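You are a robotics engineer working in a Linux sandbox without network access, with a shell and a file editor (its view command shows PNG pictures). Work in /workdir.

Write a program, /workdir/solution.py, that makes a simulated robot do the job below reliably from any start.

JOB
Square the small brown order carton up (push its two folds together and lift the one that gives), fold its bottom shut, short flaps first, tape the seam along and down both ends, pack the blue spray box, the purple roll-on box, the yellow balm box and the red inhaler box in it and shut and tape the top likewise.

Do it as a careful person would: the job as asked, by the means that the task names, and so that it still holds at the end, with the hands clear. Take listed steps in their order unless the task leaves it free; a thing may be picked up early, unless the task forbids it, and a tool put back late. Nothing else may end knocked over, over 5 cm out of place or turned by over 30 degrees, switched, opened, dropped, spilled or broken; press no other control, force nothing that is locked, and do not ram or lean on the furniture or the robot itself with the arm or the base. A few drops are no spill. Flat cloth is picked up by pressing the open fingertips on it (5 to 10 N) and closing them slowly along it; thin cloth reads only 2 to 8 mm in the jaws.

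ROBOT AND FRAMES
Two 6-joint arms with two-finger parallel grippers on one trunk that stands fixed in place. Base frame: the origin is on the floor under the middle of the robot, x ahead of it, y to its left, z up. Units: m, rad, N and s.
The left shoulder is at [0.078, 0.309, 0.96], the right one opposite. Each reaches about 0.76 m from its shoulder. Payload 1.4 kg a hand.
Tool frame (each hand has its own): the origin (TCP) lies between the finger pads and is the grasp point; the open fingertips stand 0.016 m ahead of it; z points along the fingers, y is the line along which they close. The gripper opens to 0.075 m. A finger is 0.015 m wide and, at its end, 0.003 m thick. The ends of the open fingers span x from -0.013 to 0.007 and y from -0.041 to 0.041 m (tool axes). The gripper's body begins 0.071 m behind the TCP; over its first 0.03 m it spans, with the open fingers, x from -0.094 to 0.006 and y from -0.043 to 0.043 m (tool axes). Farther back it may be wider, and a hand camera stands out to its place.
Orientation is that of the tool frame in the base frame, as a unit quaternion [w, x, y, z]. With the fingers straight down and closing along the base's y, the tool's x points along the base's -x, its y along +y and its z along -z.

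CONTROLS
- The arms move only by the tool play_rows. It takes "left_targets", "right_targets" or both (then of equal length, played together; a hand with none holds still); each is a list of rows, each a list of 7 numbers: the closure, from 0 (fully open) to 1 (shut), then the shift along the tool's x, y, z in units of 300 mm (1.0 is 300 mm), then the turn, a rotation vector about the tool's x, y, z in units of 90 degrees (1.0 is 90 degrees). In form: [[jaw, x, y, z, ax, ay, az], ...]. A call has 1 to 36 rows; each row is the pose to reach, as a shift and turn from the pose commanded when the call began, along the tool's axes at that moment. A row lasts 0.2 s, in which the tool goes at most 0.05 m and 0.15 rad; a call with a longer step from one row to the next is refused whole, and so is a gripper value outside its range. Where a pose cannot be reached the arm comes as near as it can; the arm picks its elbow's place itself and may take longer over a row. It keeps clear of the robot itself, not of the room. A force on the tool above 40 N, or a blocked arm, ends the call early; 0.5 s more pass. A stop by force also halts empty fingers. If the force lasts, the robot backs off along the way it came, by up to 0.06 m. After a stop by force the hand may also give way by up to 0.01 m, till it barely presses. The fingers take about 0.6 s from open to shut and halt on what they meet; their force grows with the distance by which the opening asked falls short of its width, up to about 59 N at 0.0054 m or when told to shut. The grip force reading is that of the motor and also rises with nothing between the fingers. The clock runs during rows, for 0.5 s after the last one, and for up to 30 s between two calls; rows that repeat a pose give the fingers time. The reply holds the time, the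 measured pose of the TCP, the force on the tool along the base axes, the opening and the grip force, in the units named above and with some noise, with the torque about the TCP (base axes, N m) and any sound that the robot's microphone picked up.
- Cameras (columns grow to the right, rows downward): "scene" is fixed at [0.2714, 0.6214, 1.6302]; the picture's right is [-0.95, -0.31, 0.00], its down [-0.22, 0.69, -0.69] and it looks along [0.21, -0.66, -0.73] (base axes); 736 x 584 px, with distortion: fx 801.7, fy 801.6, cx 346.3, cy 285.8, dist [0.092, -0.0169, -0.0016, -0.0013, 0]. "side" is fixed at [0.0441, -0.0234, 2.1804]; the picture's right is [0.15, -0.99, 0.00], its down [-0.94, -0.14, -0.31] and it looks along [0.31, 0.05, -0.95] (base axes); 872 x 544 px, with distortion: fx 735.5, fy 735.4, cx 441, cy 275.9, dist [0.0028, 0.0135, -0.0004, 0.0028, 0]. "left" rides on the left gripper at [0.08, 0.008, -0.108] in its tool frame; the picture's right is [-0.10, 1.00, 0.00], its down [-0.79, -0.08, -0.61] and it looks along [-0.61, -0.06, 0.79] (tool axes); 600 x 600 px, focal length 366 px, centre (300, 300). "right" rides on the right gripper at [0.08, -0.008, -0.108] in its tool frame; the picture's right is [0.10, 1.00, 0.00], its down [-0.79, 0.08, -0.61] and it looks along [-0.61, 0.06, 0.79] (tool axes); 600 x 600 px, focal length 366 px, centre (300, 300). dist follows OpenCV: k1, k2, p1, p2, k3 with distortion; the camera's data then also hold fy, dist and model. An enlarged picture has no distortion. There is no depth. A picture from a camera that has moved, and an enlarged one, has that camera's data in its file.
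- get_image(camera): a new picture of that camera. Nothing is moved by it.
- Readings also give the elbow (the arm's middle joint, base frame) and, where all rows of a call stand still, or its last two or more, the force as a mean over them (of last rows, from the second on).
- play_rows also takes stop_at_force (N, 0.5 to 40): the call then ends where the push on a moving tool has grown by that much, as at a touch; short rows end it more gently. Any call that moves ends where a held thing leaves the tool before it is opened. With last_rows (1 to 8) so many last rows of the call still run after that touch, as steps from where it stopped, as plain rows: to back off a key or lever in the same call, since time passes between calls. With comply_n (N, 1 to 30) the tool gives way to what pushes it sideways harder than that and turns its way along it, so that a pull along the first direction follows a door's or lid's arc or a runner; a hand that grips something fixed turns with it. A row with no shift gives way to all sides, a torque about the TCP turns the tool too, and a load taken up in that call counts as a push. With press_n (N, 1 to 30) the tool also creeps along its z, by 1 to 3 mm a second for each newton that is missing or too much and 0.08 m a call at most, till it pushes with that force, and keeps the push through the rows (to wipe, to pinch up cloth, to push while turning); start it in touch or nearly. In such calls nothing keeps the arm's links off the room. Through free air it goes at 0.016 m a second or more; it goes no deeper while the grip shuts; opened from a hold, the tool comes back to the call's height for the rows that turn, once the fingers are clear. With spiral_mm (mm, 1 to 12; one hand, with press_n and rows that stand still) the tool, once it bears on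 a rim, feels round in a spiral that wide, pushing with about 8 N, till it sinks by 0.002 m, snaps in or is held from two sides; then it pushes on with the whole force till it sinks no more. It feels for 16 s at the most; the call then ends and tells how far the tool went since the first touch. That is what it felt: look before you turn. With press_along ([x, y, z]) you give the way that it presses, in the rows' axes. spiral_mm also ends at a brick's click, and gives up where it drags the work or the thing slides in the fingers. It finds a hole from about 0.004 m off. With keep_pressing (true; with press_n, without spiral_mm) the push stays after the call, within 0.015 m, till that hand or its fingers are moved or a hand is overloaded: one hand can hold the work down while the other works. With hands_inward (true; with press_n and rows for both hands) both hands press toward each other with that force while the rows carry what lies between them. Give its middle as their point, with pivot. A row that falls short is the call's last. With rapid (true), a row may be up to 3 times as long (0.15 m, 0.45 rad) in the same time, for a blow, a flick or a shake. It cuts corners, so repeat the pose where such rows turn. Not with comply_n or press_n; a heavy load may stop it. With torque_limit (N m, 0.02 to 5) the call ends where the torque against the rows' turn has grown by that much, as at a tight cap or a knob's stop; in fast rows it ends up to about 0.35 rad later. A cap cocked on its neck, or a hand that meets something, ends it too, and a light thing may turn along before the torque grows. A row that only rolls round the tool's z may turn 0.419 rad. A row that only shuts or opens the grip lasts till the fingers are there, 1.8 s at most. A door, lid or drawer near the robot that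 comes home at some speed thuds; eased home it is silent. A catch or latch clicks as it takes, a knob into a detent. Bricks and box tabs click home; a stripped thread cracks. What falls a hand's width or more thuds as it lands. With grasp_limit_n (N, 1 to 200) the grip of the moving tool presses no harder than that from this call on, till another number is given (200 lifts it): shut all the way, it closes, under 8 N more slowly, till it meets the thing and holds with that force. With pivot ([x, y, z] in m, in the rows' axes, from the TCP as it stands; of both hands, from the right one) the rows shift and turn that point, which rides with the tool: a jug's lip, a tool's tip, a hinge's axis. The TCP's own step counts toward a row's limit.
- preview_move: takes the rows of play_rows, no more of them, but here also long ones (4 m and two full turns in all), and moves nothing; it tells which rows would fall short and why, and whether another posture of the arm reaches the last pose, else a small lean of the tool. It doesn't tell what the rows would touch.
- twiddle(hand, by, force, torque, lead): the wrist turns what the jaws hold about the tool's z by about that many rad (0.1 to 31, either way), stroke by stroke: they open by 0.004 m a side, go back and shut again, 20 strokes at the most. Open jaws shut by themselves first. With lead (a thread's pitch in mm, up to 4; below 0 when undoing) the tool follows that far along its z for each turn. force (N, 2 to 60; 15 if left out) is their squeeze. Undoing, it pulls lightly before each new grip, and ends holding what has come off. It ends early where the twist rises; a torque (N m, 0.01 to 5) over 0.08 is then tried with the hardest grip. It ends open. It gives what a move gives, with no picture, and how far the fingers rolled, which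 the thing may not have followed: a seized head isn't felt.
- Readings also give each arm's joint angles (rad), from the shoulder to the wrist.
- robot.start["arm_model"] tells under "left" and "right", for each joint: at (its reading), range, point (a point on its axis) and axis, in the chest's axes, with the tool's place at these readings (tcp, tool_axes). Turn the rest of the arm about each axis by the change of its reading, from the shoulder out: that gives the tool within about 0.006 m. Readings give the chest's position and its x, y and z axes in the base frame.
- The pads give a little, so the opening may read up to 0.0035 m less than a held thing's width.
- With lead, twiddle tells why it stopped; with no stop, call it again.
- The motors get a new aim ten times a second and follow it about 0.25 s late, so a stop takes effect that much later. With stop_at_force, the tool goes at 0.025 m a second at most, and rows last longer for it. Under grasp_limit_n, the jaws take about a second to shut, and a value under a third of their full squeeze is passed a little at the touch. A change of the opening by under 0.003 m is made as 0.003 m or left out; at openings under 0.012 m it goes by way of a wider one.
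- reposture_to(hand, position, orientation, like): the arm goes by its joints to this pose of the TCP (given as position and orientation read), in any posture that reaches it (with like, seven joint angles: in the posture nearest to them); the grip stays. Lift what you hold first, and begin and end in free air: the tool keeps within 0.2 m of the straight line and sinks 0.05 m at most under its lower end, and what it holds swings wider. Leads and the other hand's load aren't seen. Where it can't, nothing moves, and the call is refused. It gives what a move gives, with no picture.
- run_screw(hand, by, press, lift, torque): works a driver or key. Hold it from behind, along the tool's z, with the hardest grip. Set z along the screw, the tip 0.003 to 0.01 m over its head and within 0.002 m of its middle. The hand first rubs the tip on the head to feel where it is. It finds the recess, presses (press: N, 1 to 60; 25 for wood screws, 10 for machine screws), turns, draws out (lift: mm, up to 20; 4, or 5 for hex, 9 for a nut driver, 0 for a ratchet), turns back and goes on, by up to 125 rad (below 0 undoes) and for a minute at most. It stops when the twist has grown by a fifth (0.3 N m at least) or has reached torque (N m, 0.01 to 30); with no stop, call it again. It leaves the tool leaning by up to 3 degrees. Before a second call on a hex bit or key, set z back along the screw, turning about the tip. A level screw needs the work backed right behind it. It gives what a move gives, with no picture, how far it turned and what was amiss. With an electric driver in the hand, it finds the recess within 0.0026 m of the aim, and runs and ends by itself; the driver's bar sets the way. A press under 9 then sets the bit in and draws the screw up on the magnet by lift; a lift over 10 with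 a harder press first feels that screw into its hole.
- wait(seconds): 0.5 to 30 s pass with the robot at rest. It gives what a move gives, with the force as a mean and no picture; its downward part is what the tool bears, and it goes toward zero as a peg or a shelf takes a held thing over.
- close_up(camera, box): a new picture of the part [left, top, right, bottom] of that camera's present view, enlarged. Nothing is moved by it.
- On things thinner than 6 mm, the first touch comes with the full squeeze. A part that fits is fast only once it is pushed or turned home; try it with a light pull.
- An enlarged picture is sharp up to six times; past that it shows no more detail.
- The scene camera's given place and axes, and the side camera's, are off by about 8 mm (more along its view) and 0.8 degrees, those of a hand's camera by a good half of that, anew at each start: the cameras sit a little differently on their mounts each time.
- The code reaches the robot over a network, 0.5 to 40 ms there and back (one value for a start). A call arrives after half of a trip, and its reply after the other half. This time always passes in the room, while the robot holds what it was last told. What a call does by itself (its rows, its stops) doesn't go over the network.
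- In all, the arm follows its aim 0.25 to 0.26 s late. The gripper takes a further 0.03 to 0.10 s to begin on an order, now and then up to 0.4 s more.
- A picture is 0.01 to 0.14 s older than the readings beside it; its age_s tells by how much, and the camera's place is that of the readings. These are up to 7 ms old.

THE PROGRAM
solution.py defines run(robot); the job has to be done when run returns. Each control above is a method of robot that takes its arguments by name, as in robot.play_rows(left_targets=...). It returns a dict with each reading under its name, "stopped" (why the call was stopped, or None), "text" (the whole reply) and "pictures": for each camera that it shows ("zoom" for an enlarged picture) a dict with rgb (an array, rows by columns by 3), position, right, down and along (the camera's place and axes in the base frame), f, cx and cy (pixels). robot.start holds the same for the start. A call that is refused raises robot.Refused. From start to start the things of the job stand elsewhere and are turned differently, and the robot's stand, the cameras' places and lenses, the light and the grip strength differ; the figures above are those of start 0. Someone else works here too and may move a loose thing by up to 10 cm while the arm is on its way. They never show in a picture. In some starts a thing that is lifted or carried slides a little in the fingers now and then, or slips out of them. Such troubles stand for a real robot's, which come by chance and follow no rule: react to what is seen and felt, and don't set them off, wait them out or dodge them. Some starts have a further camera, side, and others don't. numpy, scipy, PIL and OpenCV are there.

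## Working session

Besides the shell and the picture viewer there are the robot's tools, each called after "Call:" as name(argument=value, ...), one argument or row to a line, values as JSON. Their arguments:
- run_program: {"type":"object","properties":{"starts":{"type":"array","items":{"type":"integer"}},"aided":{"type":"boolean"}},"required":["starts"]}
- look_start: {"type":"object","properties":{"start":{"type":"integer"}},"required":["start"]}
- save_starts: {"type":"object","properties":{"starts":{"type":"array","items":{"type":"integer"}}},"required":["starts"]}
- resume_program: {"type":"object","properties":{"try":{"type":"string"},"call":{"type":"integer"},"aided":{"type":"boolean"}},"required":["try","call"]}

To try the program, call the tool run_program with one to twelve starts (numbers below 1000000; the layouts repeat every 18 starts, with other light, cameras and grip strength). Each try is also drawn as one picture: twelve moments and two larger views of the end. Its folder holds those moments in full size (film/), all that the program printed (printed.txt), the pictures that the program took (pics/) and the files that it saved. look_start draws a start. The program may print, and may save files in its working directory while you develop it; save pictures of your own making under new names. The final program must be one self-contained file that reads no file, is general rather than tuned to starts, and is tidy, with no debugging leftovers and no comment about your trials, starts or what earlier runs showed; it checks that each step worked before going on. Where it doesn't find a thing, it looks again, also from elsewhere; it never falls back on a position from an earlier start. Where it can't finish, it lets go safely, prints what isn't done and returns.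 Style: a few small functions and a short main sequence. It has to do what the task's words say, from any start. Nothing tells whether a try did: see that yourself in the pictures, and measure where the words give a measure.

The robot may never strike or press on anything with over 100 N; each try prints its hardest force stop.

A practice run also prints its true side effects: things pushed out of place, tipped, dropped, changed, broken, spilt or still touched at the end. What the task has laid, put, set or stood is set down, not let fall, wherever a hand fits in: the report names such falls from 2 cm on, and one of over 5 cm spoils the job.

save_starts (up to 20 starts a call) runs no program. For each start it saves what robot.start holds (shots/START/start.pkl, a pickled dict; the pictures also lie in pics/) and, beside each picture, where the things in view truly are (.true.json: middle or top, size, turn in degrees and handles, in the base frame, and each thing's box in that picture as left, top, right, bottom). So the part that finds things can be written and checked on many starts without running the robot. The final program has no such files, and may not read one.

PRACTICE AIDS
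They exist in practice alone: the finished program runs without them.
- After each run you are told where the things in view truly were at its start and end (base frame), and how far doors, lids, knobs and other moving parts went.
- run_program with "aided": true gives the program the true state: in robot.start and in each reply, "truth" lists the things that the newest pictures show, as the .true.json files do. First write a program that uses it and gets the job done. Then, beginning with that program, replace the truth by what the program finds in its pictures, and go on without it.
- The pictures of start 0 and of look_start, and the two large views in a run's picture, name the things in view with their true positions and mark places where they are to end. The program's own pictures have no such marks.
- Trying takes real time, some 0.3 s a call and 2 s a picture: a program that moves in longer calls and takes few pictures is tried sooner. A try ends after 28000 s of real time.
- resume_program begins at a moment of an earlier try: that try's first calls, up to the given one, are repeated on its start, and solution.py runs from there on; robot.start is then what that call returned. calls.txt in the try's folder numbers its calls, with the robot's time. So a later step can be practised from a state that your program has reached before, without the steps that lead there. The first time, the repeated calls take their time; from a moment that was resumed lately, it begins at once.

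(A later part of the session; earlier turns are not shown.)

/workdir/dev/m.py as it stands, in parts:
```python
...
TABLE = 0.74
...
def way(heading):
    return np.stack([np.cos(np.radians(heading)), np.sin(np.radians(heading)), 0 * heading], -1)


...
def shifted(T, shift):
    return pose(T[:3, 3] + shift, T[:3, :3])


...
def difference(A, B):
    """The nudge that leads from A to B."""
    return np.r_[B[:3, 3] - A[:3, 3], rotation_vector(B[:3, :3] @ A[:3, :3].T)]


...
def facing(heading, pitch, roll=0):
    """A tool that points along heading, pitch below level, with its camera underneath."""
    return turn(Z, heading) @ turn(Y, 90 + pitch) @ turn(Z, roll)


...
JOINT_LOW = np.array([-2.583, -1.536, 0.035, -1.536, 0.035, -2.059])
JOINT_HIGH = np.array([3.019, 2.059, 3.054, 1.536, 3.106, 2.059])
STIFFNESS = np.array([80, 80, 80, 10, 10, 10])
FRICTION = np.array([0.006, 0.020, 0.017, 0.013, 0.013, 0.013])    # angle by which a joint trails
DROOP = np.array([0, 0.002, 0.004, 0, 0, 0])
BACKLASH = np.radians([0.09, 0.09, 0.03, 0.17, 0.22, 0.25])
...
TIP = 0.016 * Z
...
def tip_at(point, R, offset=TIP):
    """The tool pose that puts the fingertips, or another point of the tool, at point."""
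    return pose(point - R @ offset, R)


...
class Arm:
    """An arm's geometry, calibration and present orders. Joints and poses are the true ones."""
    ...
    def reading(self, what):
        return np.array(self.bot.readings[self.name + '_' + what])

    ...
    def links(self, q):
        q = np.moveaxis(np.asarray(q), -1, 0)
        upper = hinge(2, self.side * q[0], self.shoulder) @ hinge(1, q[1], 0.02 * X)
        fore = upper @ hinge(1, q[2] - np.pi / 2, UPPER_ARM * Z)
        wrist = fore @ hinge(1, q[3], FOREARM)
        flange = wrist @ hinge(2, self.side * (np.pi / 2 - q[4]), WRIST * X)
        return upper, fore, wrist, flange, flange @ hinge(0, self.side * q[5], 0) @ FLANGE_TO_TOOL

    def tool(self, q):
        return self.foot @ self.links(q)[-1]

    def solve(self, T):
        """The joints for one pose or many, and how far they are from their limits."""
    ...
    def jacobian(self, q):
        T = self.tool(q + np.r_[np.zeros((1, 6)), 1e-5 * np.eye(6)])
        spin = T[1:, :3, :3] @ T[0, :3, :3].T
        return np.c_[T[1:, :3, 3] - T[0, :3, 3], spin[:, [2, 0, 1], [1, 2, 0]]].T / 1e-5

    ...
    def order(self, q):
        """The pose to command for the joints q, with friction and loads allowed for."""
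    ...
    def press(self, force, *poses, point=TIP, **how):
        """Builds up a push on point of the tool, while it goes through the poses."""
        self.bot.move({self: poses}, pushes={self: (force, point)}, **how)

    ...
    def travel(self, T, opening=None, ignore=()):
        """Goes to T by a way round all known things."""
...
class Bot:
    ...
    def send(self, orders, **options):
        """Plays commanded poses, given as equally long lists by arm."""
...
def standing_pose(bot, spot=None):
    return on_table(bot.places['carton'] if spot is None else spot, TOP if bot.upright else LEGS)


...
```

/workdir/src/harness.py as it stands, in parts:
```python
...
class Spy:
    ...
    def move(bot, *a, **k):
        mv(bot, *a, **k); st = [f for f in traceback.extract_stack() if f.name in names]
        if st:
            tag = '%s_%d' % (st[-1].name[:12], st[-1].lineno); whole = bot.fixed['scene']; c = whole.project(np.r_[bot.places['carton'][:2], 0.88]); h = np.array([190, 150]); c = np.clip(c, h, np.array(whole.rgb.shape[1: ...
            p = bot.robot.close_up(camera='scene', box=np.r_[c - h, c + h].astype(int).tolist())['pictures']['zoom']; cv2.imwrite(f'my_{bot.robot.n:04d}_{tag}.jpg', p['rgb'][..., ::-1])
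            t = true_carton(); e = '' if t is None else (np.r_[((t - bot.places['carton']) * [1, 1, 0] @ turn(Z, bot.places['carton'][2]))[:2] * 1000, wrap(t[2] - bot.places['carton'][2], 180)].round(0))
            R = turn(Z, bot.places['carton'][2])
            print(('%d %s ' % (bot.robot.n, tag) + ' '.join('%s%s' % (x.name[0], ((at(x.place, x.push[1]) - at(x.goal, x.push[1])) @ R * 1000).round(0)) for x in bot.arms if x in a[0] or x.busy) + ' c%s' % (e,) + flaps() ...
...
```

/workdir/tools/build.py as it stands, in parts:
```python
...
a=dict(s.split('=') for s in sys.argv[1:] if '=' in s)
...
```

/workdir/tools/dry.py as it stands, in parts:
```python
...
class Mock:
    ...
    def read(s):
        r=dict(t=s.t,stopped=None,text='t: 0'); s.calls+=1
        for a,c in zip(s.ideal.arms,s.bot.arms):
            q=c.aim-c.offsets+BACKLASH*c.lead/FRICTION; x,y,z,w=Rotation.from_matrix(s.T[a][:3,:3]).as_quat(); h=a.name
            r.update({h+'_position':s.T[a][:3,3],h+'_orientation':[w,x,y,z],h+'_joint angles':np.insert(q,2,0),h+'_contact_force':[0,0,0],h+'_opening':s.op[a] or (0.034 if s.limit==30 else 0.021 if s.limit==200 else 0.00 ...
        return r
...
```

```bash
cd /workdir && cat src/harness.py tools/build.py tools/dry.py; sed -n 20,45p src/p4_things.py; cat runs/080_start9/printed.txt | tail -30; tail -5 runs/080_start9/calls.txt
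```

```text
# ======================= development harness =======================
import pickle, time, traceback, sys, os
np.set_printoptions(precision=3, suppress=True, linewidth=200)
TR, NOW, SEEN = {}, {}, []
class Spy:
    def __init__(s, robot, n=0): s.r, s.n, s.start, s.Refused = robot, n, robot.start, robot.Refused; s.note(robot.start)
    def note(s, r):
        if r.get('truth'):
            NOW.clear(); NOW.update({t['name'].replace('small brown order ', '').replace('carton ', ''): t for t in r['truth']}); TR.update(NOW)
    def __getattr__(s, name):
        def f(**kw):
            r = getattr(s.r, name)(**kw); s.n += 1; s.note(r)
            extra = [l[:150] for l in r['text'].split('\n') if name in ('play_rows', 'wait') and not l.startswith(('t:', 'left_', 'right_', 'chest', 'stops so far', 'left joints allow', 'right joints allow', 'truth', 'heard: rip'))]
            if extra: print('   NOTE', s.n, extra)
            return r
        return f
def lite(v):
    v = pickle.loads(pickle.dumps(vars(v))); v['masks'] = {}; v['rgb'] = v['rgb'].clip(0, 255).round().astype(np.uint8); return v
def unlite(d):
    v = View.__new__(View); vars(v).update(d); v.rgb = v.rgb.astype(np.float32); return v
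def dump(bot, name, quiet=False, **kw):
    d = {k: v for k, v in vars(bot).items() if k not in ('robot', 'readings', 'arms', 'left', 'right', 'fixed')}
    pickle.dump(dict(bot=d, arms=[{k: v for k, v in vars(a).items() if k != 'bot'} for a in bot.arms], fixed={k: lite(v) for k, v in bot.fixed.items()}, n=bot.robot.n, tr=TR, kw=kw,
                     readings={k: v for k, v in bot.readings.items() if k not in ('pictures', 'truth')}), open(f'st_{name}.pkl', 'wb'))
    if not quiet: print('== state', name, 'call', bot.robot.n, 't=%.0f' % bot.readings['t'])
def restore(robot, path):
    d = pickle.load(open(path, 'rb')); bot = Bot.__new__(Bot); vars(bot).update(d['bot']); TR.update(d['tr']); bot.robot = Spy(robot, d['n']) if robot else None; bot.readings = d['readings']
    bot.arms = bot.left, bot.right = Arm.__new__(Arm), Arm.__new__(Arm)
    for a, s in zip(bot.arms, d['arms']): vars(a).update(s); a.bot = bot
    bot.fixed = {k: unlite(v) for k, v in d['fixed'].items()}; bot.kw = d['kw']
    for k, v in dict(squeezes={}, lying=True, upright=False, packed=[]).items(): vars(bot).setdefault(k, v)
    return bot
def overlay(view, shape, place=None, col=(255, 0, 0), im=None):
    im = view.rgb[..., ::-1].clip(0, 255).astype(np.uint8).copy() if im is None else im
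    for p in outline(shape, view, view.place if place is None else place, None, 0.004)[2]: cv2.circle(im, (int(round(p[0])), int(round(p[1]))), 1, col, -1)
    return im
def flaps():
    c = NOW.get('carton', {})
    return 'T %s yaw %s tilt %s ' % (c.get('centre'), c.get('yaw'), c.get('tilt')) + ' '.join('%s%.0f' % (''.join(w[0] for w in k.split()), v['now']) for k, v in sorted(NOW.items()) if 'now' in v and abs(v['now']) > 2.5 and k != 'back wall')
def show(bot, tag='', arms=None):
    print(bot.robot.n, tag, ' | '.join('%s e%s%s F%s op%.1f' % (a.name[0], (d[:3] * 1000).round(0), np.degrees(d[3:]).round(0), a.reading('contact_force').round(0), a.reading('opening') * 1000) for a in arms or bot.arms for d in [difference(a.goal, a.place)]).replace('. ', ' ').replace('.]', ']').replace('  ', ' '))
def snap(bot, tag, target, radius=0.18, save=True):
    views = bot.look_fixed(np.asarray(target), radius); show(bot, tag); print('     ', flaps())
    if save:
        for v in views: cv2.imwrite(f'my_{bot.robot.n:04d}_{tag}_{v.camera}.jpg', v.rgb[..., ::-1].clip(0, 255).astype(np.uint8))
_view = Bot.view
def _logged(self, *a):
    v = _view(self, *a); SEEN.append(v); v.n = self.robot.n; v.truth = dict(NOW); del SEEN[:-40]; return v
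Bot.view = _logged
def keep_views(name, count):
    pickle.dump([lite(v) for v in SEEN[-count:]], open(f'views_{name}.pkl', 'wb'))
AFTER = {}
def run(robot):
    first = 0
    if FROM: bot = restore(robot, '/workdir/runs/%s/st_%s.pkl' % FROM); first = int(FROM[1]) if FROM[1].isdigit() else len(STEPS)
    else: bot = Bot(Spy(robot))
    try:
        for k, (name, step) in list(enumerate(STEPS))[first:TO]:
            t = time.time(); (attempt(bot, step) if 'attempt' in globals() else step(bot)); print('done', k, name, 'real %.0fs' % (time.time() - t))
            if step.__name__ in AFTER: AFTER[step.__name__](bot)
            dump(bot, str(k + 1))
        if 'extra' in globals(): extra(bot)
    except Exception:
        print('FAILED at call', bot.robot.n, [f'{f.name}:{f.lineno}' for f in traceback.extract_tb(sys.exc_info()[2])][1:], repr(sys.exc_info()[1])[:300]); keep_views('fail', 10); dump(bot, 'fail')
def _cal(bot):
    k = TR.get('carton')
    if k: print('  carton err', (bot.places['carton'] - np.r_[(np.array(k['centre']) + 0.075 * way(k['yaw']))[:2], k['yaw']]) * [1000, 1000, 1])
    print('  fixed', list(bot.fixed), 'offs', *[np.degrees(a.offsets).round(1) for a in bot.arms])
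def truth_errors(bot):
    for name, t in TR.items():
        key = 'gun' if name == 'red tape gun' else name.split()[0]
        if key in bot.places and ('box' in name or key in ('gun', 'leaflet')):
            e = bot.places[key] - np.r_[t['centre'][:2], t['yaw']]; print('  %s[%.0f %.0f %.0f]' % (key, e[0] * 1000, e[1] * 1000, wrap(e[2], 90)), '' if key not in bot.flat or bot.flat[key] == (t['centre'][2] < 0.77) else 'WRONG-FLAT', end='')
    print()
def _sur(bot):
    keep_views('survey', 8); print('  table', spot_of(bot.table), bot.table_size); truth_errors(bot)
def _cal0(bot): keep_views('cal',20); _cal(bot)
AFTER.update(calibrate=_cal0, survey=_sur)

def logged(name):
    f = globals()[name]
    def g(bot, *a, **k):
        t = time.time(); r = f(bot, *a, **k); c = next((x for x in a if isinstance(x, str)), None)
        print(' ', bot.robot.n, name, *[x.name for x in a if isinstance(x, Arm)], c, c and bot.places[c], c and 'flat' * bot.flat[c], '%.0fs' % (time.time() - t)); dump(bot, 'c%d' % bot.robot.n, quiet=True); return r
    globals()[name] = g
for _n in ('carry_box', 'slide_box', 'tumble'): logged(_n)
AFTER.update(shift_carton_aside=_cal, store_boxes=truth_errors)

def after(name, f):
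    g = globals()[name]
    def h(*a, **k):
        r = g(*a, **k); f(*a, **k); return r
    h.__name__ = name; globals()[name] = h
def _ly(bot, *a):
    k = NOW.get('carton') or TR.get('carton'); w = NOW.get('left wall') or NOW.get('right wall') or {}
    if k: print('  %d lying: fold %.1f (true %s) err' % (bot.robot.n, bot.fold, w.get('now')), ((spot_of(front_wall(bot)) - np.r_[k['centre'][:2], k['yaw']]) * [1000, 1000, 1]).round(0), 'at', bot.places['carton'])
after('track_lying_carton', _ly)

def true_carton():
    w = [NOW.get(k) for k in ('carton', 'back wall')]
    if all(w): return np.r_[np.mean([k['centre'] for k in w], 0)[:2], w[0]['yaw']]
def _st(bot, *a, **k):
    t = true_carton()
    print('  %d carton' % bot.robot.n, bot.places['carton'], 'fold %.0f' % bot.fold, bot.flaps.round(0), t is not None and 'err %s' % (np.r_[(bot.places['carton'] - t)[:2] * 1000, wrap(bot.places['carton'][2] - t[2], 180)].round(0)), flaps().split('tilt')[1], 'q %.2f' % LASTFIT[0].quality, LASTFIT[0].hits)
after('track_carton', _st)
LASTFIT = [None]
after('accept_carton', lambda bot, fit: LASTFIT.__setitem__(0, fit))

def watch(*names):
    """a picture and a line after each move made by these functions"""
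    mv = Bot.move
    def move(bot, *a, **k):
        mv(bot, *a, **k); st = [f for f in traceback.extract_stack() if f.name in names]
        if st:
            tag = '%s_%d' % (st[-1].name[:12], st[-1].lineno); whole = bot.fixed['scene']; c = whole.project(np.r_[bot.places['carton'][:2], 0.88]); h = np.array([190, 150]); c = np.clip(c, h, np.array(whole.rgb.shape[1::-1]) - h)
            p = bot.robot.close_up(camera='scene', box=np.r_[c - h, c + h].astype(int).tolist())['pictures']['zoom']; cv2.imwrite(f'my_{bot.robot.n:04d}_{tag}.jpg', p['rgb'][..., ::-1])
            t = true_carton(); e = '' if t is None else (np.r_[((t - bot.places['carton']) * [1, 1, 0] @ turn(Z, bot.places['carton'][2]))[:2] * 1000, wrap(t[2] - bot.places['carton'][2], 180)].round(0))
            R = turn(Z, bot.places['carton'][2])
            print(('%d %s ' % (bot.robot.n, tag) + ' '.join('%s%s' % (x.name[0], ((at(x.place, x.push[1]) - at(x.goal, x.push[1])) @ R * 1000).round(0)) for x in bot.arms if x in a[0] or x.busy) + ' c%s' % (e,) + flaps().split('tilt')[1] + (true_roller(bot) + ' h%d' % sum(h.count('rip') for h in bot.heard) if len(bot.right.cargo) == len(GUN_BALLS) else '')).replace('. ', ' ').replace('.]', ']').replace('  ', ' ').replace('[ ', '[').replace('-0 ', '0 '))
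    Bot.move = move

def true_roller(bot):
    t = NOW.get('red tape gun'); K = standing_pose(bot)
    if not t: return ''
    c, h = at(inverse(K), t['centre']), at(inverse(K), t['handles'][0]); e = h - c
    g = np.arctan2(e[2], e[0]) + np.radians(10.9); side = e[1] / np.linalg.norm(e)
    p = c + 0.1415 * np.array([-np.cos(g), -side, -np.sin(g)]) + 0.0505 * np.array([np.sin(g), 0, -np.cos(g)])
    own = at(inverse(K) @ bot.right.place @ inverse(bot.grip), ROLLER)
    return ' roller true%s own%s g%.0f' % (((p - CREST * Z) * 1000).round(0), ((own - CREST * Z) * 1000).round(0), np.degrees(g))
def _gauge(bot):
    d = difference(WORK_GRIP, bot.grip); print('  %d gauge' % bot.robot.n, (d[:3] * 1000).round(0), np.degrees(d[3:]).round(1), true_roller(bot))
after('gauge_gun', _gauge)
def _gun(bot, *a):
    t = NOW.get('red tape gun')
    if t: print('  %d gun at' % bot.robot.n, bot.places['gun'], 'err', ((bot.places['gun'] - np.r_[t['centre'][:2], t['yaw']]) * [1000, 1000, 1]).round(0))
after('track_gun', _gun)
def mark(name): after(name, lambda bot, *a, **k: dump(bot, 'c%d' % bot.robot.n))
"""build.py final | build.py [from=RUN:STATE] [to=N] [x=extra.py]  -> solution.py (and dev/m.py for import)"""
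import sys,glob,pickle
a=dict(s.split('=') for s in sys.argv[1:] if '=' in s)
src=''.join(open(f).read() for f in sorted(glob.glob('/workdir/src/p*.py')))
FROM=None
if 'from' in a:
    r,st=a['from'].split(':'); r=sorted(glob.glob(f'/workdir/runs/{r}*'))[0].split('/')[-1]; FROM=(r,st)
    print('resume',r,'call',pickle.load(open(f'/workdir/runs/{r}/st_{st}.pkl','rb'))['n'])
dev=src+open('/workdir/src/harness.py').read()+f"FROM={FROM!r}\nTO={a.get('to')}\n"+(open('/workdir/'+a['x']).read() if 'x' in a else '')
open('/workdir/dev/m.py','w').write(dev)
open('/workdir/solution.py','w').write(src if 'final' in sys.argv else dev)
"""dry.py START [V=1]: perfect kinematics, no physics; fits return their guess"""
import sys,pickle,os,io,contextlib,json,glob; sys.path.insert(0,'/workdir/dev')
import m; from m import *
class Mock:
    class Refused(Exception): pass
    def __init__(s,n):
        s.start=pickle.load(open(f'/workdir/shots/{n}/start.pkl','rb')); s.t=0; s.calls=0; s.worst={}; s.bot=None; s.limit=0
        s.ideal=Bot(s); s.T={a:a.command for a in s.ideal.arms}; s.op={a:0.075 for a in s.T}
        if m.FROM:
            b=restore(None,'/workdir/runs/%s/st_%s.pkl'%m.FROM); s.T={a:c.command for a,c in zip(s.ideal.arms,b.arms)}
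    def read(s):
        r=dict(t=s.t,stopped=None,text='t: 0'); s.calls+=1
        for a,c in zip(s.ideal.arms,s.bot.arms):
            q=c.aim-c.offsets+BACKLASH*c.lead/FRICTION; x,y,z,w=Rotation.from_matrix(s.T[a][:3,:3]).as_quat(); h=a.name
            r.update({h+'_position':s.T[a][:3,3],h+'_orientation':[w,x,y,z],h+'_joint angles':np.insert(q,2,0),h+'_contact_force':[0,0,0],h+'_opening':s.op[a] or (0.034 if s.limit==30 else 0.021 if s.limit==200 else 0.004),h+'_gripper_force':0})
        return r
    def play_rows(s,**kw):
        n=0; s.limit=kw.get('grasp_limit_n',s.limit)
        for a in s.ideal.arms:
            T0=s.T[a]
            for r in kw.get(a.name+'_targets',[]):
                T=T0@pose(np.array(r[1:4])*0.3,rotation(np.array(r[4:7])*np.pi/2)); assert steps_between(s.T[a],T,0.05,8.59)<=1; assert 0<=r[0]<=1; s.T[a]=T; s.op[a]=0.075*(1-r[0]); n=len(kw[a.name+'_targets'])
        L,R=s.bot.arms; B=[c.balls(c.aim) for c in (L,R)]
        for key,v in (('arms',gap_to_balls(*B)),('trunkL',gap_to_shape(B[0],TRUNK)),('trunkR',gap_to_shape(B[1],TRUNK)),('roomL',L.solve(L.goal)[1]),('roomR',R.solve(R.goal)[1])):
            if v<s.worst.get(key,(9,))[0]: s.worst[key]=(round(float(v),3),[f.name+':%d'%f.lineno for f in traceback.extract_stack() if f.filename.endswith('m.py') and f.name not in('send','move','f','travel','move_by','press','run','settle','set_jaws','attempt')][-1:])
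        s.t+=0.2*n+0.5; return s.read()
    def get_image(s,camera): return {'pictures':{camera:s.start['pictures'][camera]},'text':'','stopped':None}
    def close_up(s,camera,box): return {'pictures':{'zoom':s.start['pictures'].get(camera,s.start['pictures']['scene'])},'text':'','stopped':None}
    def wait(s,seconds): s.t+=seconds; return s.read()
class FakeFit:
    def teach(s): pass
    def __init__(s,bot,model,guess,spread,views,colours,reach=0.02,others=None,**kw):
        model(np.array(guess,float)); s.x=np.array(guess,float); s.places=[v.place for v in views]; s.covariance=np.eye(len(guess)+6*len(views))*1e-6; s.doubt=np.zeros(len(guess)); s.support=200; s.hits=s.totals=[100]*len(views); s.shift=np.zeros(48); s.quality=0.9; s.pixel=[0.001]*len(views); s.views=views; s.model=model
def from_truth(n):
    import lay; t=lay.truth(n)
    def survey(bot):
        bot.table=on_table([0.325+lay.OFF[n][0],-0.165+lay.OFF[n][1],0]) if n in lay.OFF else on_table([0.183,-0.135,-45]); bot.table_size=size=np.array([0.52,0.985])
        bot.places['leaflet']=table_spot(bot,0.413,0.285,0); bot.places['gun']=table_spot(bot,0.224,-0.356,10)
        bot.obstacles={'table':blocks((bot.table@pose([0.26,0,-0.1]),(0.53,2.5,0.2))),'leaflet':joined([leaflet_shape(bot.places['leaflet']),block_on_table(bot.places['leaflet'],LEAFLET[:2]+(0.02,))]),'wall':blocks((bot.table@pose(0.62*X),(0.2,2.5,2))),'gun':gun_bulk(on_table(bot.places['gun'],GUN_LEVEL))}
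        k=t['carton']; put_flat_carton(bot,np.r_[(np.array(k['centre'])+0.075*way(k['yaw']))[:2],k['yaw']])
        for name,b in t.items():
            if name.endswith('box') and name.split()[0] in BOXES: put_box(bot,name.split()[0],np.r_[b['centre'][:2],b['yaw']],b['centre'][2]<0.77)
        rest(*bot.arms)
    m.find_gun=lambda *a: None
    m.STEPS[:2]=[('-',lambda b:None),('-',survey)]; m.AFTER.clear()
if __name__=='__main__':
    if not m.FROM: from_truth(int(sys.argv[1]))
    if os.environ.get('AT'):
        m.FROM=('../../tmp/mock/'+sys.argv[1],os.environ['AT'])
    m.find_gun=lambda *a: None
    mock=Mock(int(sys.argv[1])); d='/tmp/mock/'+sys.argv[1]; os.makedirs(d,exist_ok=True); os.chdir(d); m.Fit=FakeFit
    send=Bot.send
    def s2(self,*a,**k): mock.bot=self; return send(self,*a,**k)
    Bot.send=s2
    if os.environ.get('LAX'): m.check=lambda c,w: c or print('CHECK',w)
    out=io.StringIO()
    with contextlib.redirect_stdout(out): m.run(mock)
    o=out.getvalue(); print(o if os.environ.get('V') else o[o.index('FAILED'):] if 'FAILED' in o else '\n'.join(l for l in o.split('\n') if l.startswith('CHECK')))
    print('t=%.0f calls=%d'%(mock.t,mock.calls),mock.worst)

def spot_of(T):
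    return np.r_[T[:2, 3], heading_of(T[:3, 0])]


def carton_shape(T, fold=90, upper=(0, 0, 0, 0), lower=(0, 0, 0, 0)):
    """Walls and flaps round T's z axis, in the order -y, +x, +y, -x; the long walls lie along x."""
    sides, parts = (LONG * X, WIDE * way(fold)), []
    for k, sign in enumerate((1, 1, -1, -1)):
        width, height = (WIDE, SHORT_WALL) if k % 2 else (LONG, LONG_WALL)
        along = sign * sides[k % 2] / width
        out = np.array([along[1], -along[0], 0])
        middle = sides[1 - k % 2] * (sign if k % 2 else -sign) / 2 + out * CARD / 2
        parts.append((pose(middle, np.column_stack([along, Z, out])), (width, height, CARD)))
        for end, angle in ((1, np.radians(upper[k])), (-1, np.radians(lower[k]))):
            free, face = end * Z * np.cos(angle) - out * np.sin(angle), end * out * np.cos(angle) + Z * np.sin(angle)
            parts.append((pose(middle + (end * Z * height + free * FLAP) / 2, np.column_stack([along, free, face])),
                          (width - 2 * SLOT, FLAP, CARD)))
    return moved(blocks(*parts), T)


def lying_pose(spot, fold):
    """The carton on its front wall, with its bottom flaps to the right of the heading."""
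    return on_table(spot, CARD + WIDE * way(fold)[1] / 2) @ pose(0, turn(X, 90))


   NOTE 594 ['stopped in row 3 (left hand): the arm was blocked (hand on something outside); the commanded pose is now the measured one']
FAILED at call 595 ['extra:2348', 'press:372', 'move:2311', 'move:486', 'send:452', 'take:463'] Trouble('a move ended early: stopped in row 3 (left hand): the arm was blocked (hand on something outside); the commanded pose is now the measured one')
== state fail call 595 t=778
591 773.2 s play_rows
592 773.9 s reposture_to
593 775.5 s play_rows
594 777.2 s play_rows
595 777.9 s reposture_to
```

```bash
cd /workdir && cat > x/a.py <<'EOF'
def _order(self, q):
    self.lead = np.clip(self.lead + 4 * (q - self.aim), -FRICTION, FRICTION)
    self.aim, R, J = q, self.tool(q)[:3, :3], self.jacobian(q)
    wrench = sum(np.r_[force, np.cross(R @ point, force)] for force, point in (self.weight, self.push))
    strain = self.trim + J.T @ wrench / STIFFNESS
    told = q - self.offsets + self.lead * (1 + BACKLASH / FRICTION) - DROOP + strain
    told[2] = max(told[2], 0.32); self.told = told
    return self.links(np.clip(told, JOINT_LOW + 0.005, JOINT_HIGH - 0.005))[-1]
Arm.order=_order
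def state(a,told):
    q=np.delete(a.reading('joint angles'),2); d=difference(a.links(q)[-1],a.links(told)[-1])
    return 'gap %.0f ang %.3f dq %s F %s'%(1000*np.linalg.norm(d[:3]),np.linalg.norm(d[3:]),(told-q).round(3),a.reading('contact_force'))
def extra(bot):
    left=bot.left; K=standing_pose(bot)
    print('trim',left.trim)
    left.move(shifted(left.goal,[0,0.08,0.05]))
    for xy,heading,pitch,f0,df in (((0.40,0.08),-35,35,8,0.5),((0.40,0.08),-35,62,13,1),((0.36,0.1),20,45,8,0.5),((0.30,0.12),-37,80,16,2)):
        T=tip_at(np.r_[xy,TABLE],facing(heading,pitch))
        left.travel(shifted(T,0.05*Z),0); left.move(T,step=0.01)
        last=None
        try:
            for f in np.arange(f0,36,df):
                left.push=(-f*Z,TIP); cmd=left.order(left.aim); told=left.told
                bot.send({left:[cmd]}); last='%.1f '%f+state(left,told); q=np.delete(left.reading('joint angles'),2)
        except Trouble as e:
            d=difference(left.links(q)[-1],cmd); print('  BLOCK %.1f gap %.0f ang %.3f'%(f,1000*np.linalg.norm(d[:3]),np.linalg.norm(d[3:])),(told-q).round(3))
        print('pitch',pitch,'last ok',last)
        left.press(0*Z); left.move(shifted(T,0.06*Z))
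EOF
python3 tools/build.py from=077_start9:fail x=x/a.py && V=1 python3 tools/dry.py 9 | tail
```

```text
resume 077_start9 call 592
trim [0. 0. 0. 0. 0. 0.]
pitch 35 last ok 35.5 gap 258 ang 0.915 dq [0.005 0.191 0.081 0.642 0.004 0.013] F [0 0 0]
pitch 62 last ok 35.0 gap 182 ang 0.580 dq [ 0.008  0.188  0.12   0.272  0.019 -0.007] F [0 0 0]
pitch 45 last ok 35.5 gap 159 ang 0.549 dq [ 0.008  0.166  0.099  0.209 -0.289  0.013] F [0 0 0]
pitch 80 last ok 34.0 gap 79 ang 0.212 dq [ 0.005  0.139  0.082 -0.009 -0.012 -0.004] F [0 0 0]

t=131 calls=162 {'arms': (0.095, ['extra:2353']), 'trunkL': (0.028, ['extra:2365']), 'trunkR': (0.052, ['extra:2353']), 'roomL': (0.491, ['extra:2356']), 'roomR': (0.539, ['extra:2353'])}
```

Call:
resume_program(
  try="077_start9",
  call=592,
  aided=true,
)

```text
start 9: the program ran to its end; ended at 897 s after 145 calls; force stops 0; side effects: order carton back bottom is still touched; picture: runs/081_start9/film.png
truly, at the start (base frame, m): small brown order carton middle [0.42, -0.299, 0.742], turned -81.0 degrees; blue spray box middle [0.293, 0.153, 0.757], turned 174.0 degrees; small brown order carton inside top [0.374, -0.307, 0.818], turned -81.0 degrees; purple roll-on box middle [0.425, 0.077, 0.757], turned 27.0 degrees; yellow balm box middle [0.375, -0.021, 0.781], turned 0.0 degrees; red inhaler box middle [0.44, -0.103, 0.757], turned 162.0 degrees; small brown order carton left bottom flap middle [0.33, -0.289, 0.748], turned to 0.0 degrees (shut 90.0, open 0.0); small brown order carton front bottom flap middle [0.33, -0.314, 0.742], turned to 0.0 degrees (shut 90.0, open 0.0); small brown order carton left wall middle [0.416, -0.275, 0.748], turned to 2.0 degrees (shut 90.0, open 0.0);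 small brown order carton left top flap middle [0.502, -0.261, 0.748], turned to 0.0 degrees (shut 90.0, open 0.0); small brown order carton back bottom flap middle [0.354, -0.462, 0.751], turned to 0.0 degrees (shut 90.0, open 0.0); small brown order carton front top flap middle [0.51, -0.285, 0.742], turned to 0.0 degrees (shut 90.0, open 0.0); brown gift tray middle [0.5, 0.35, 0.755], turned -90.0 degrees; small brown order carton back wall middle [0.444, -0.447, 0.751], turned to 178.0 degrees (shut 90.0, open 0.0); small brown order carton right bottom flap middle [0.362, -0.486, 0.744], turned to -0.0 degrees (shut 90.0, open 0.0); small brown order carton right wall middle [0.448, -0.472, 0.744], turned to 2.0 degrees (shut 90.0, open 0.0)
truly, at the end (base frame, m): small brown order carton middle [0.327, -0.222, 0.869], turned -51.0 degrees; blue spray box middle [0.64, -0.341, 0.781], turned 0.0 degrees; small brown order carton inside top [0.386, -0.174, 0.916], turned -51.0 degrees; purple roll-on box middle [0.64, -0.414, 0.781], turned 1.0 degrees; yellow balm box middle [0.645, -0.55, 0.781], turned 0.0 degrees; red inhaler box middle [0.642, -0.48, 0.781], turned 1.0 degrees; small brown order carton back bottom flap middle [0.416, -0.148, 0.927], turned to 83.2 degrees (shut 90.0, open 0.0); small brown order carton right bottom flap middle [0.426, -0.223, 0.919], turned to 89.2 degrees (shut 90.0, open 0.0); small brown order carton front bottom flap middle [0.348, -0.205, 0.949], turned to 45.8 degrees (shut 90.0, open 0.0); small brown order carton back wall middle [0.445, -0.124, 0.869], turned to 89.6 degrees (shut 90.0, open 0.0); small brown order carton right wall middle [0.451, -0.252, 0.869], turned to 90.4 degrees (shut 90.0, open 0.0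); small brown order carton left bottom flap middle [0.346, -0.124, 0.919], turned to 89.3 degrees (shut 90.0, open 0.0); small brown order carton left wall middle [0.322, -0.094, 0.869], turned to 90.4 degrees (shut 90.0, open 0.0); small brown order carton right top flap middle [0.45, -0.252, 0.782], turned to 0.0 degrees (shut 90.0, open 0.0); small brown order carton back top flap middle [0.444, -0.125, 0.778], turned to 2.7 degrees (shut 90.0, open 0.0); small brown order carton front top flap middle [0.327, -0.222, 0.778], turned to 0.4 degrees (shut 90.0, open 0.0)
truly, parts that move: small brown order carton left bottom flap turns from 90 (shut) to 0 (open) degrees: 0 at the start, 0 to 89.9 on the way, 89.3 at the end; small brown order carton front bottom flap turns from 90 (shut) to 0 (open) degrees: 0 at the start, 0 to 76.3 on the way, 45.8 at the end; small brown order carton left wall turns from 90 (shut) to 0 (open) degrees: 2 at the start, 2 to 91.2 on the way, 90.4 at the end; small brown order carton left top flap turns from 90 (shut) to 0 (open) degrees: 0 at the start, 0 to 0 on the way, 0 at the end; small brown order carton back bottom flap turns from 90 (shut) to 0 (open) degrees: 0 at the start, 0 to 90.2 on the way, 83.2 at the end; small brown order carton front top flap turns from 90 (shut) to 0 (open) degrees: 0 at the start, 0 to 0.4 on the way, 0.4 at the end; small brown order carton back wall turns from 90 (shut) to 0 (open) degrees: 178 at the start, 88.8 to 178 on the way, 89.6 at the end; small brown order carton right bottom flap turns from 90 (shut) to 0 (open) degrees: -0 at the start, -0 to 89.9 on the way, 89.2 at the end
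trim [0. 0. 0. 0. 0. 0.]
   NOTE 632 ['stopped in row 1 (left hand): the arm was blocked (hand on something outside); the commanded pose is now the measured one']
  BLOCK 26.0 gap 180 ang 0.626 [-0.     0.14   0.047  0.437  0.004  0.014]
pitch 35 last ok 25.5 gap 176 ang 0.612 dq [-0.     0.137  0.046  0.428  0.004  0.014] F [-7.9  5.6 31.8]
   NOTE 660 ['stopped in row 1 (left hand): the arm was blocked (hand on something outside); the commanded pose is now the measured one']
  BLOCK 35.0 gap 166 ang 0.528 [0.004 0.179 0.108 0.24  0.01  0.003]
pitch 62 last ok 34.0 gap 161 ang 0.512 dq [0.003 0.175 0.105 0.232 0.009 0.003] F [ 0.2 -0.1 35.5]
pitch 45 last ok 35.5 gap 144 ang 0.514 dq [-0.007  0.155  0.084  0.186 -0.302  0.014] F [-2.5  1.2 37.7]
pitch 80 last ok 34.0 gap 71 ang 0.186 dq [-0.004  0.118  0.079 -0.011 -0.014 -0.005] F [ 1.8  0.  33.5]
```

```bash
cd /workdir && cat runs/078_start9/printed.txt | cut -c1-260; ls runs/078_start9; grep -n "def extra" -A32 runs/078_start9/solution.py 2>/dev/null | head -60; grep -l blocked runs/*/printed.txt
```

```text
594 ramp 0 8 6 1 ok step 19 mm 2.8 deg gap 86 mm 16 deg tip [-3.  1.  2.] F [ 0.  -0.9 10. ]
T [0.329, -0.227, 0.869] yaw -49.0 tilt 90 bbf90 btf4 fbf90 lbf90 lw91 rbf90 rw91
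596 ramp 8 0 8 1 ok step 10 mm 1.7 deg gap 19 mm 4 deg tip [-9.  1.  8.] F [-1.3 -0.4  2.5]
   NOTE 597 ['stopped in row 14 (left hand): the arm was blocked (hand on something outside); the commanded pose is now the measured one']
598 ramp 0 18 14 1 BLOCKED step 12 mm 2.2 deg gap 184 mm 35 deg tip [-10.  -1.   9.] F [0.  0.8 0.1]
   NOTE 600 ['stopped in row 7 (left hand): the arm was blocked (hand on something outside); the commanded pose is now the measured one']
601 ramp 0 18 7 1 BLOCKED step 24 mm 4.5 deg gap 162 mm 32 deg tip [-3.  4. 10.] F [-1.5  0.   1.3]
   NOTE 603 ['stopped in row 5 (left hand): the arm was blocked (hand on something outside); the commanded pose is now the measured one']
604 ramp 0 18 5 1 BLOCKED step 33 mm 6.3 deg gap 186 mm 36 deg tip [-12.  -3.  11.] F [ 0.2 -0.4  1.1]
   NOTE 609 ['stopped in row 1 (left hand): the arm was blocked (hand on something outside); the commanded pose is now the measured one']
610 ramp 0 18 5 5 BLOCKED step 33 mm 6.3 deg gap 164 mm 33 deg tip [-6.  3. 11.] F [ 0.  -0.3  1.3]
   NOTE 612 ['stopped in row 4 (left hand): the arm was blocked (hand on something outside); the commanded pose is now the measured one']
613 ramp 0 18 4 1 BLOCKED step 41 mm 7.8 deg gap 183 mm 36 deg tip [-10.  -3.  10.] F [-0.5  0.8  0.8]
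   NOTE 617 ['stopped in row 1 (left hand): the arm was blocked (hand on something outside); the commanded pose is now the measured one']
618 ramp 0 14 3 3 BLOCKED step 43 mm 8.1 deg gap 144 mm 28 deg tip [-7.  3. 11.] F [ 1.   0.8 -0.2]
   NOTE 620 ['stopped in row 16 (left hand): the arm was blocked (hand on something outside); the commanded pose is now the measured one']
621 ramp 0 23 16 1 BLOCKED step 13 mm 2.5 deg gap 219 mm 43 deg tip [-9. -2. 11.] F [0.7 0.1 0.6]
   NOTE 623 ['stopped in row 20 (left hand): the arm was blocked (hand on something outside); the commanded pose is now the measured one']
624 ramp 0 27 20 1 BLOCKED step 12 mm 2.3 deg gap 244 mm 49 deg tip [ 1.  0. 11.] F [ 0.2 -0.8  1.3]
calls.txt
film
film.png
pics
printed.txt
solution.py
2120:def extra(bot):
2121-    left=bot.left; K=standing_pose(bot)
2122-    T,f,tip=against_flap(bot, NEAR, 90, 0.057, 0.05 * X, facing(180, 35), TIP - 0.02 * Y)
2123-    T=K@T; q=left.solve(T)[0]
2124-    def ramp_(f0,f1,n,calls=1,point=tip):
2125-        orders=[]
2126-        for F in np.linspace(f0,f1,n+1)[1:]:
2127-            left.push=(-F*Z,point); orders.append(left.order(q))
2128-        c0=left.command
2129-        try:
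2130-            for part in np.array_split(np.arange(n),calls): bot.send({left:[orders[k] for k in part]})
2131-            res='ok'
2132-        except Trouble as e: res='BLOCKED'
2133-        d=difference(c0,orders[-1]); g=difference(left.place,orders[-1])
2134-        print(bot.robot.n,'ramp',f0,f1,n,calls,res,'step %.0f mm %.1f deg'%(np.linalg.norm(d[:3])*1000/n,np.degrees(np.linalg.norm(d[3:]))/n),'gap %.0f mm %.0f deg'%(np.linalg.norm(g[:3])*1000,np.degrees(np.linalg.norm(g[3:]))),'tip',((at(left.place,tip)-at(T,tip))@K[:3,:3]*1000).round(0),'F',left.reading('contact_force'))
2135-        if res!='ok':
2136-            left.move(T); return False
2137-        return True
2138-    left.move(shifted(T,0.012*Z),step=0.006)
2139-    for f1,n,calls in ((8,6,1),(18,14,1),(18,7,1),(18,5,1),(18,5,5),(18,4,1),(14,3,3),(23,16,1),(27,20,1)):
2140-        if ramp_(0,f1,n,calls):
2141-            if f1 in (8,27) or n==14: bot.robot.get_image(camera='scene'); print(flaps())
2142-            ramp_(f1,0,8)
runs/008_start7/printed.txt
runs/052_start3/printed.txt
runs/071_start13/printed.txt
runs/077_start9/printed.txt
runs/078_start9/printed.txt
runs/080_start9/printed.txt
runs/081_start9/printed.txt
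```

```bash
cd /workdir && python3 - <<'EOF'
s=open('x/a.py').read()
s=s[:s.index('def extra')]+'''
def extra(bot):
    left=bot.left
    left.move(shifted(left.goal,[0,0.08,0.05]))
    def go(f,T,n=1):
        q0=np.delete(left.reading('joint angles'),2); before=state(left,left.told) if hasattr(left,'told') else ''
        q=left.solve(T)[0]; left.push=(-f*Z,TIP); cmd=left.order(q); told=left.told
        try: bot.send({left:[cmd]*n}); return True,'%.1f '%f+state(left,told)
        except Trouble: return False,'%.1f '%f+state(left,told)
    for xy,heading,pitch,roll,fs in (((0.42,0.08),-33,55,0,range(14,32,1)),((0.42,0.08),-33,30,0,range(8,20,1)),((0.52,0.0),-33,68,0,range(12,32,1)),((0.36,0.1),30,42,0,range(12,32,1))):
        T=tip_at(np.r_[xy,TABLE],facing(heading,pitch,roll or (100 if pitch<40 else 0)))
        left.travel(shifted(T,0.05*Z),0); left.move(T,step=0.01); last=None
        for f in fs:
            ok,txt=go(f,T)
            go(2,T)
            if not ok: print('pitch',pitch,'JUMP BLOCK',txt,'\\n   last ok',last); break
            last=txt
        if pitch==55:
            for df in (0.5,1,1.5,2.5):
                go(f-3,T); last=None
                for g in np.arange(f-3+df,31,df):
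                    ok,txt=go(g,T)
                    if not ok: break
                    last=txt
                print('  df',df,'ok' if ok else 'BLOCK',txt,'| last',last)
                if ok and df==0.5:
                    print('    same',go(g,T,3)); print('    less',go(g-2,T)); print('    side',go(g-2,shifted(T,0.02*way(heading+90))))
                go(2,T)
        left.press(0*Z); left.move(shifted(T,0.06*Z))
'''
open('x/a.py','w').write(s)
EOF
python3 tools/build.py from=077_start9:fail x=x/a.py && V=1 python3 tools/dry.py 9 | tail
```

```text
resume 077_start9 call 592
  df 0.5 ok 30.5 gap 190 ang 0.611 dq [ 0.003  0.173  0.112  0.325 -0.004  0.013] F [0 0 0] | last 30.5 gap 190 ang 0.611 dq [ 0.003  0.173  0.112  0.325 -0.004  0.013] F [0 0 0]
    same (True, '30.5 gap 190 ang 0.611 dq [ 0.003  0.173  0.112  0.325 -0.004  0.013] F [0 0 0]')
    less (True, '28.5 gap 179 ang 0.572 dq [ 0.002  0.163  0.105  0.303 -0.005  0.013] F [0 0 0]')
    side (True, '28.5 gap 171 ang 0.563 dq [-0.004  0.163  0.078  0.323  0.001 -0.013] F [0 0 0]')
  df 1 ok 30.0 gap 182 ang 0.585 dq [0.008 0.155 0.11  0.32  0.018 0.013] F [0 0 0] | last 30.0 gap 182 ang 0.585 dq [0.008 0.155 0.11  0.32  0.018 0.013] F [0 0 0]
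  df 1.5 ok 29.5 gap 180 ang 0.576 dq [0.008 0.152 0.109 0.314 0.018 0.013] F [0 0 0] | last 29.5 gap 180 ang 0.576 dq [0.008 0.152 0.109 0.314 0.018 0.013] F [0 0 0]
  df 2.5 ok 30.5 gap 185 ang 0.595 dq [0.008 0.157 0.112 0.325 0.018 0.013] F [0 0 0] | last 30.5 gap 185 ang 0.595 dq [0.008 0.157 0.112 0.325 0.018 0.013] F [0 0 0]

t=201 calls=177 {'arms': (0.087, ['extra:2378']), 'trunkL': (0.001, ['extra:2361']), 'trunkR': (0.052, ['extra:2353']), 'roomL': (0.133, ['extra:2361']), 'roomR': (0.539, ['extra:2353'])}
```

Call:
resume_program(
  try="077_start9",
  call=592,
  aided=true,
)

```text
start 9: the program ran to its end; ended at 781 s after 4 calls; force stops 1, the hardest at 40 N; side effects: order carton back bottom is still touched; picture: runs/082_start9/film.png
truly, at the start (base frame, m): small brown order carton middle [0.42, -0.299, 0.742], turned -81.0 degrees; blue spray box middle [0.293, 0.153, 0.757], turned 174.0 degrees; small brown order carton inside top [0.374, -0.307, 0.818], turned -81.0 degrees; purple roll-on box middle [0.425, 0.077, 0.757], turned 27.0 degrees; yellow balm box middle [0.375, -0.021, 0.781], turned 0.0 degrees; red inhaler box middle [0.44, -0.103, 0.757], turned 162.0 degrees; small brown order carton left bottom flap middle [0.33, -0.289, 0.748], turned to 0.0 degrees (shut 90.0, open 0.0); small brown order carton front bottom flap middle [0.33, -0.314, 0.742], turned to 0.0 degrees (shut 90.0, open 0.0); small brown order carton left wall middle [0.416, -0.275, 0.748], turned to 2.0 degrees (shut 90.0, open 0.0); small brown order carton left top flap middle [0.502, -0.261, 0.748], turned to 0.0 degrees (shut 90.0, open 0.0); small brown order carton back bottom flap middle [0.354, -0.462, 0.751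], turned to 0.0 degrees (shut 90.0, open 0.0); small brown order carton front top flap middle [0.51, -0.285, 0.742], turned to 0.0 degrees (shut 90.0, open 0.0); brown gift tray middle [0.5, 0.35, 0.755], turned -90.0 degrees; small brown order carton back wall middle [0.444, -0.447, 0.751], turned to 178.0 degrees (shut 90.0, open 0.0); small brown order carton right bottom flap middle [0.362, -0.486, 0.744], turned to -0.0 degrees (shut 90.0, open 0.0); small brown order carton right wall middle [0.448, -0.472, 0.744], turned to 2.0 degrees (shut 90.0, open 0.0)
truly, at the end (base frame, m): small brown order carton middle [0.327, -0.222, 0.869], turned -51.0 degrees; blue spray box middle [0.64, -0.341, 0.781], turned 0.0 degrees; small brown order carton inside top [0.387, -0.174, 0.916], turned -51.0 degrees; purple roll-on box middle [0.64, -0.414, 0.781], turned 1.0 degrees; yellow balm box middle [0.645, -0.55, 0.781], turned 0.0 degrees; red inhaler box middle [0.642, -0.48, 0.781], turned 1.0 degrees; small brown order carton right bottom flap middle [0.426, -0.223, 0.918], turned to 89.7 degrees (shut 90.0, open 0.0); small brown order carton back bottom flap middle [0.416, -0.148, 0.922], turned to 89.7 degrees (shut 90.0, open 0.0); small brown order carton front bottom flap middle [0.349, -0.205, 0.949], turned to 46.0 degrees (shut 90.0, open 0.0); small brown order carton back wall middle [0.445, -0.124, 0.869], turned to 89.4 degrees (shut 90.0, open 0.0); small brown order carton right wall middle [0.451, -0.252, 0.869], turned to 90.6 degrees (shut 90.0, open 0.0); small brown order carton left bottom flap middle [0.346, -0.123, 0.918], turned to 89.7 degrees (shut 90.0, open 0.0); small brown order carton left wall middle [0.322, -0.094, 0.869],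 turned to 90.6 degrees (shut 90.0, open 0.0); small brown order carton right top flap middle [0.451, -0.252, 0.781], turned to 0.0 degrees (shut 90.0, open 0.0); small brown order carton back top flap middle [0.443, -0.125, 0.778], turned to 3.4 degrees (shut 90.0, open 0.0); small brown order carton front top flap middle [0.327, -0.222, 0.778], turned to 0.1 degrees (shut 90.0, open 0.0)
truly, parts that move: small brown order carton left bottom flap turns from 90 (shut) to 0 (open) degrees: 0 at the start, 0 to 89.9 on the way, 89.7 at the end; small brown order carton front bottom flap turns from 90 (shut) to 0 (open) degrees: 0 at the start, 0 to 76.3 on the way, 46 at the end; small brown order carton left wall turns from 90 (shut) to 0 (open) degrees: 2 at the start, 2 to 91.2 on the way, 90.6 at the end; small brown order carton left top flap turns from 90 (shut) to 0 (open) degrees: 0 at the start, 0 to 0 on the way, 0 at the end; small brown order carton back bottom flap turns from 90 (shut) to 0 (open) degrees: 0 at the start, 0 to 90.2 on the way, 89.7 at the end; small brown order carton front top flap turns from 90 (shut) to 0 (open) degrees: 0 at the start, 0 to 0.1 on the way, 0.1 at the end; small brown order carton back wall turns from 90 (shut) to 0 (open) degrees: 178 at the start, 88.8 to 178 on the way, 89.4 at the end; small brown order carton right bottom flap turns from 90 (shut) to 0 (open) degrees: -0 at the start, -0 to 89.9 on the way, 89.7 at the end
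   NOTE 595 ['stopped in row 6 (left hand): the force on the tool passed its limit at 40 N (the readings are from after the stop); the commanded pose is now the mea']
FAILED at call 596 ['extra:2361', 'move:362', 'move:486', 'send:452', 'take:463'] Trouble('a move ended early: stopped in row 6 (left hand): the force on the tool passed its limit at 40 N (the readings are from after the stop); the commanded pose is now the measured one')
== state fail call 596 t=781
```

```bash
cd /workdir && sed -i 's/left.move(T,step=0.01); last=None/left.move(shifted(T,0.015*Z)); left.move(T,step=0.002); last=None/' x/a.py && python3 tools/build.py from=077_start9:fail x=x/a.py && V=1 python3 tools/dry.py 9 | tail -2
```

```text
resume 077_start9 call 592

t=207 calls=181 {'arms': (0.087, ['extra:2378']), 'trunkL': (0.001, ['extra:2361']), 'trunkR': (0.052, ['extra:2353']), 'roomL': (0.133, ['extra:2361']), 'roomR': (0.539, ['extra:2353'])}
```

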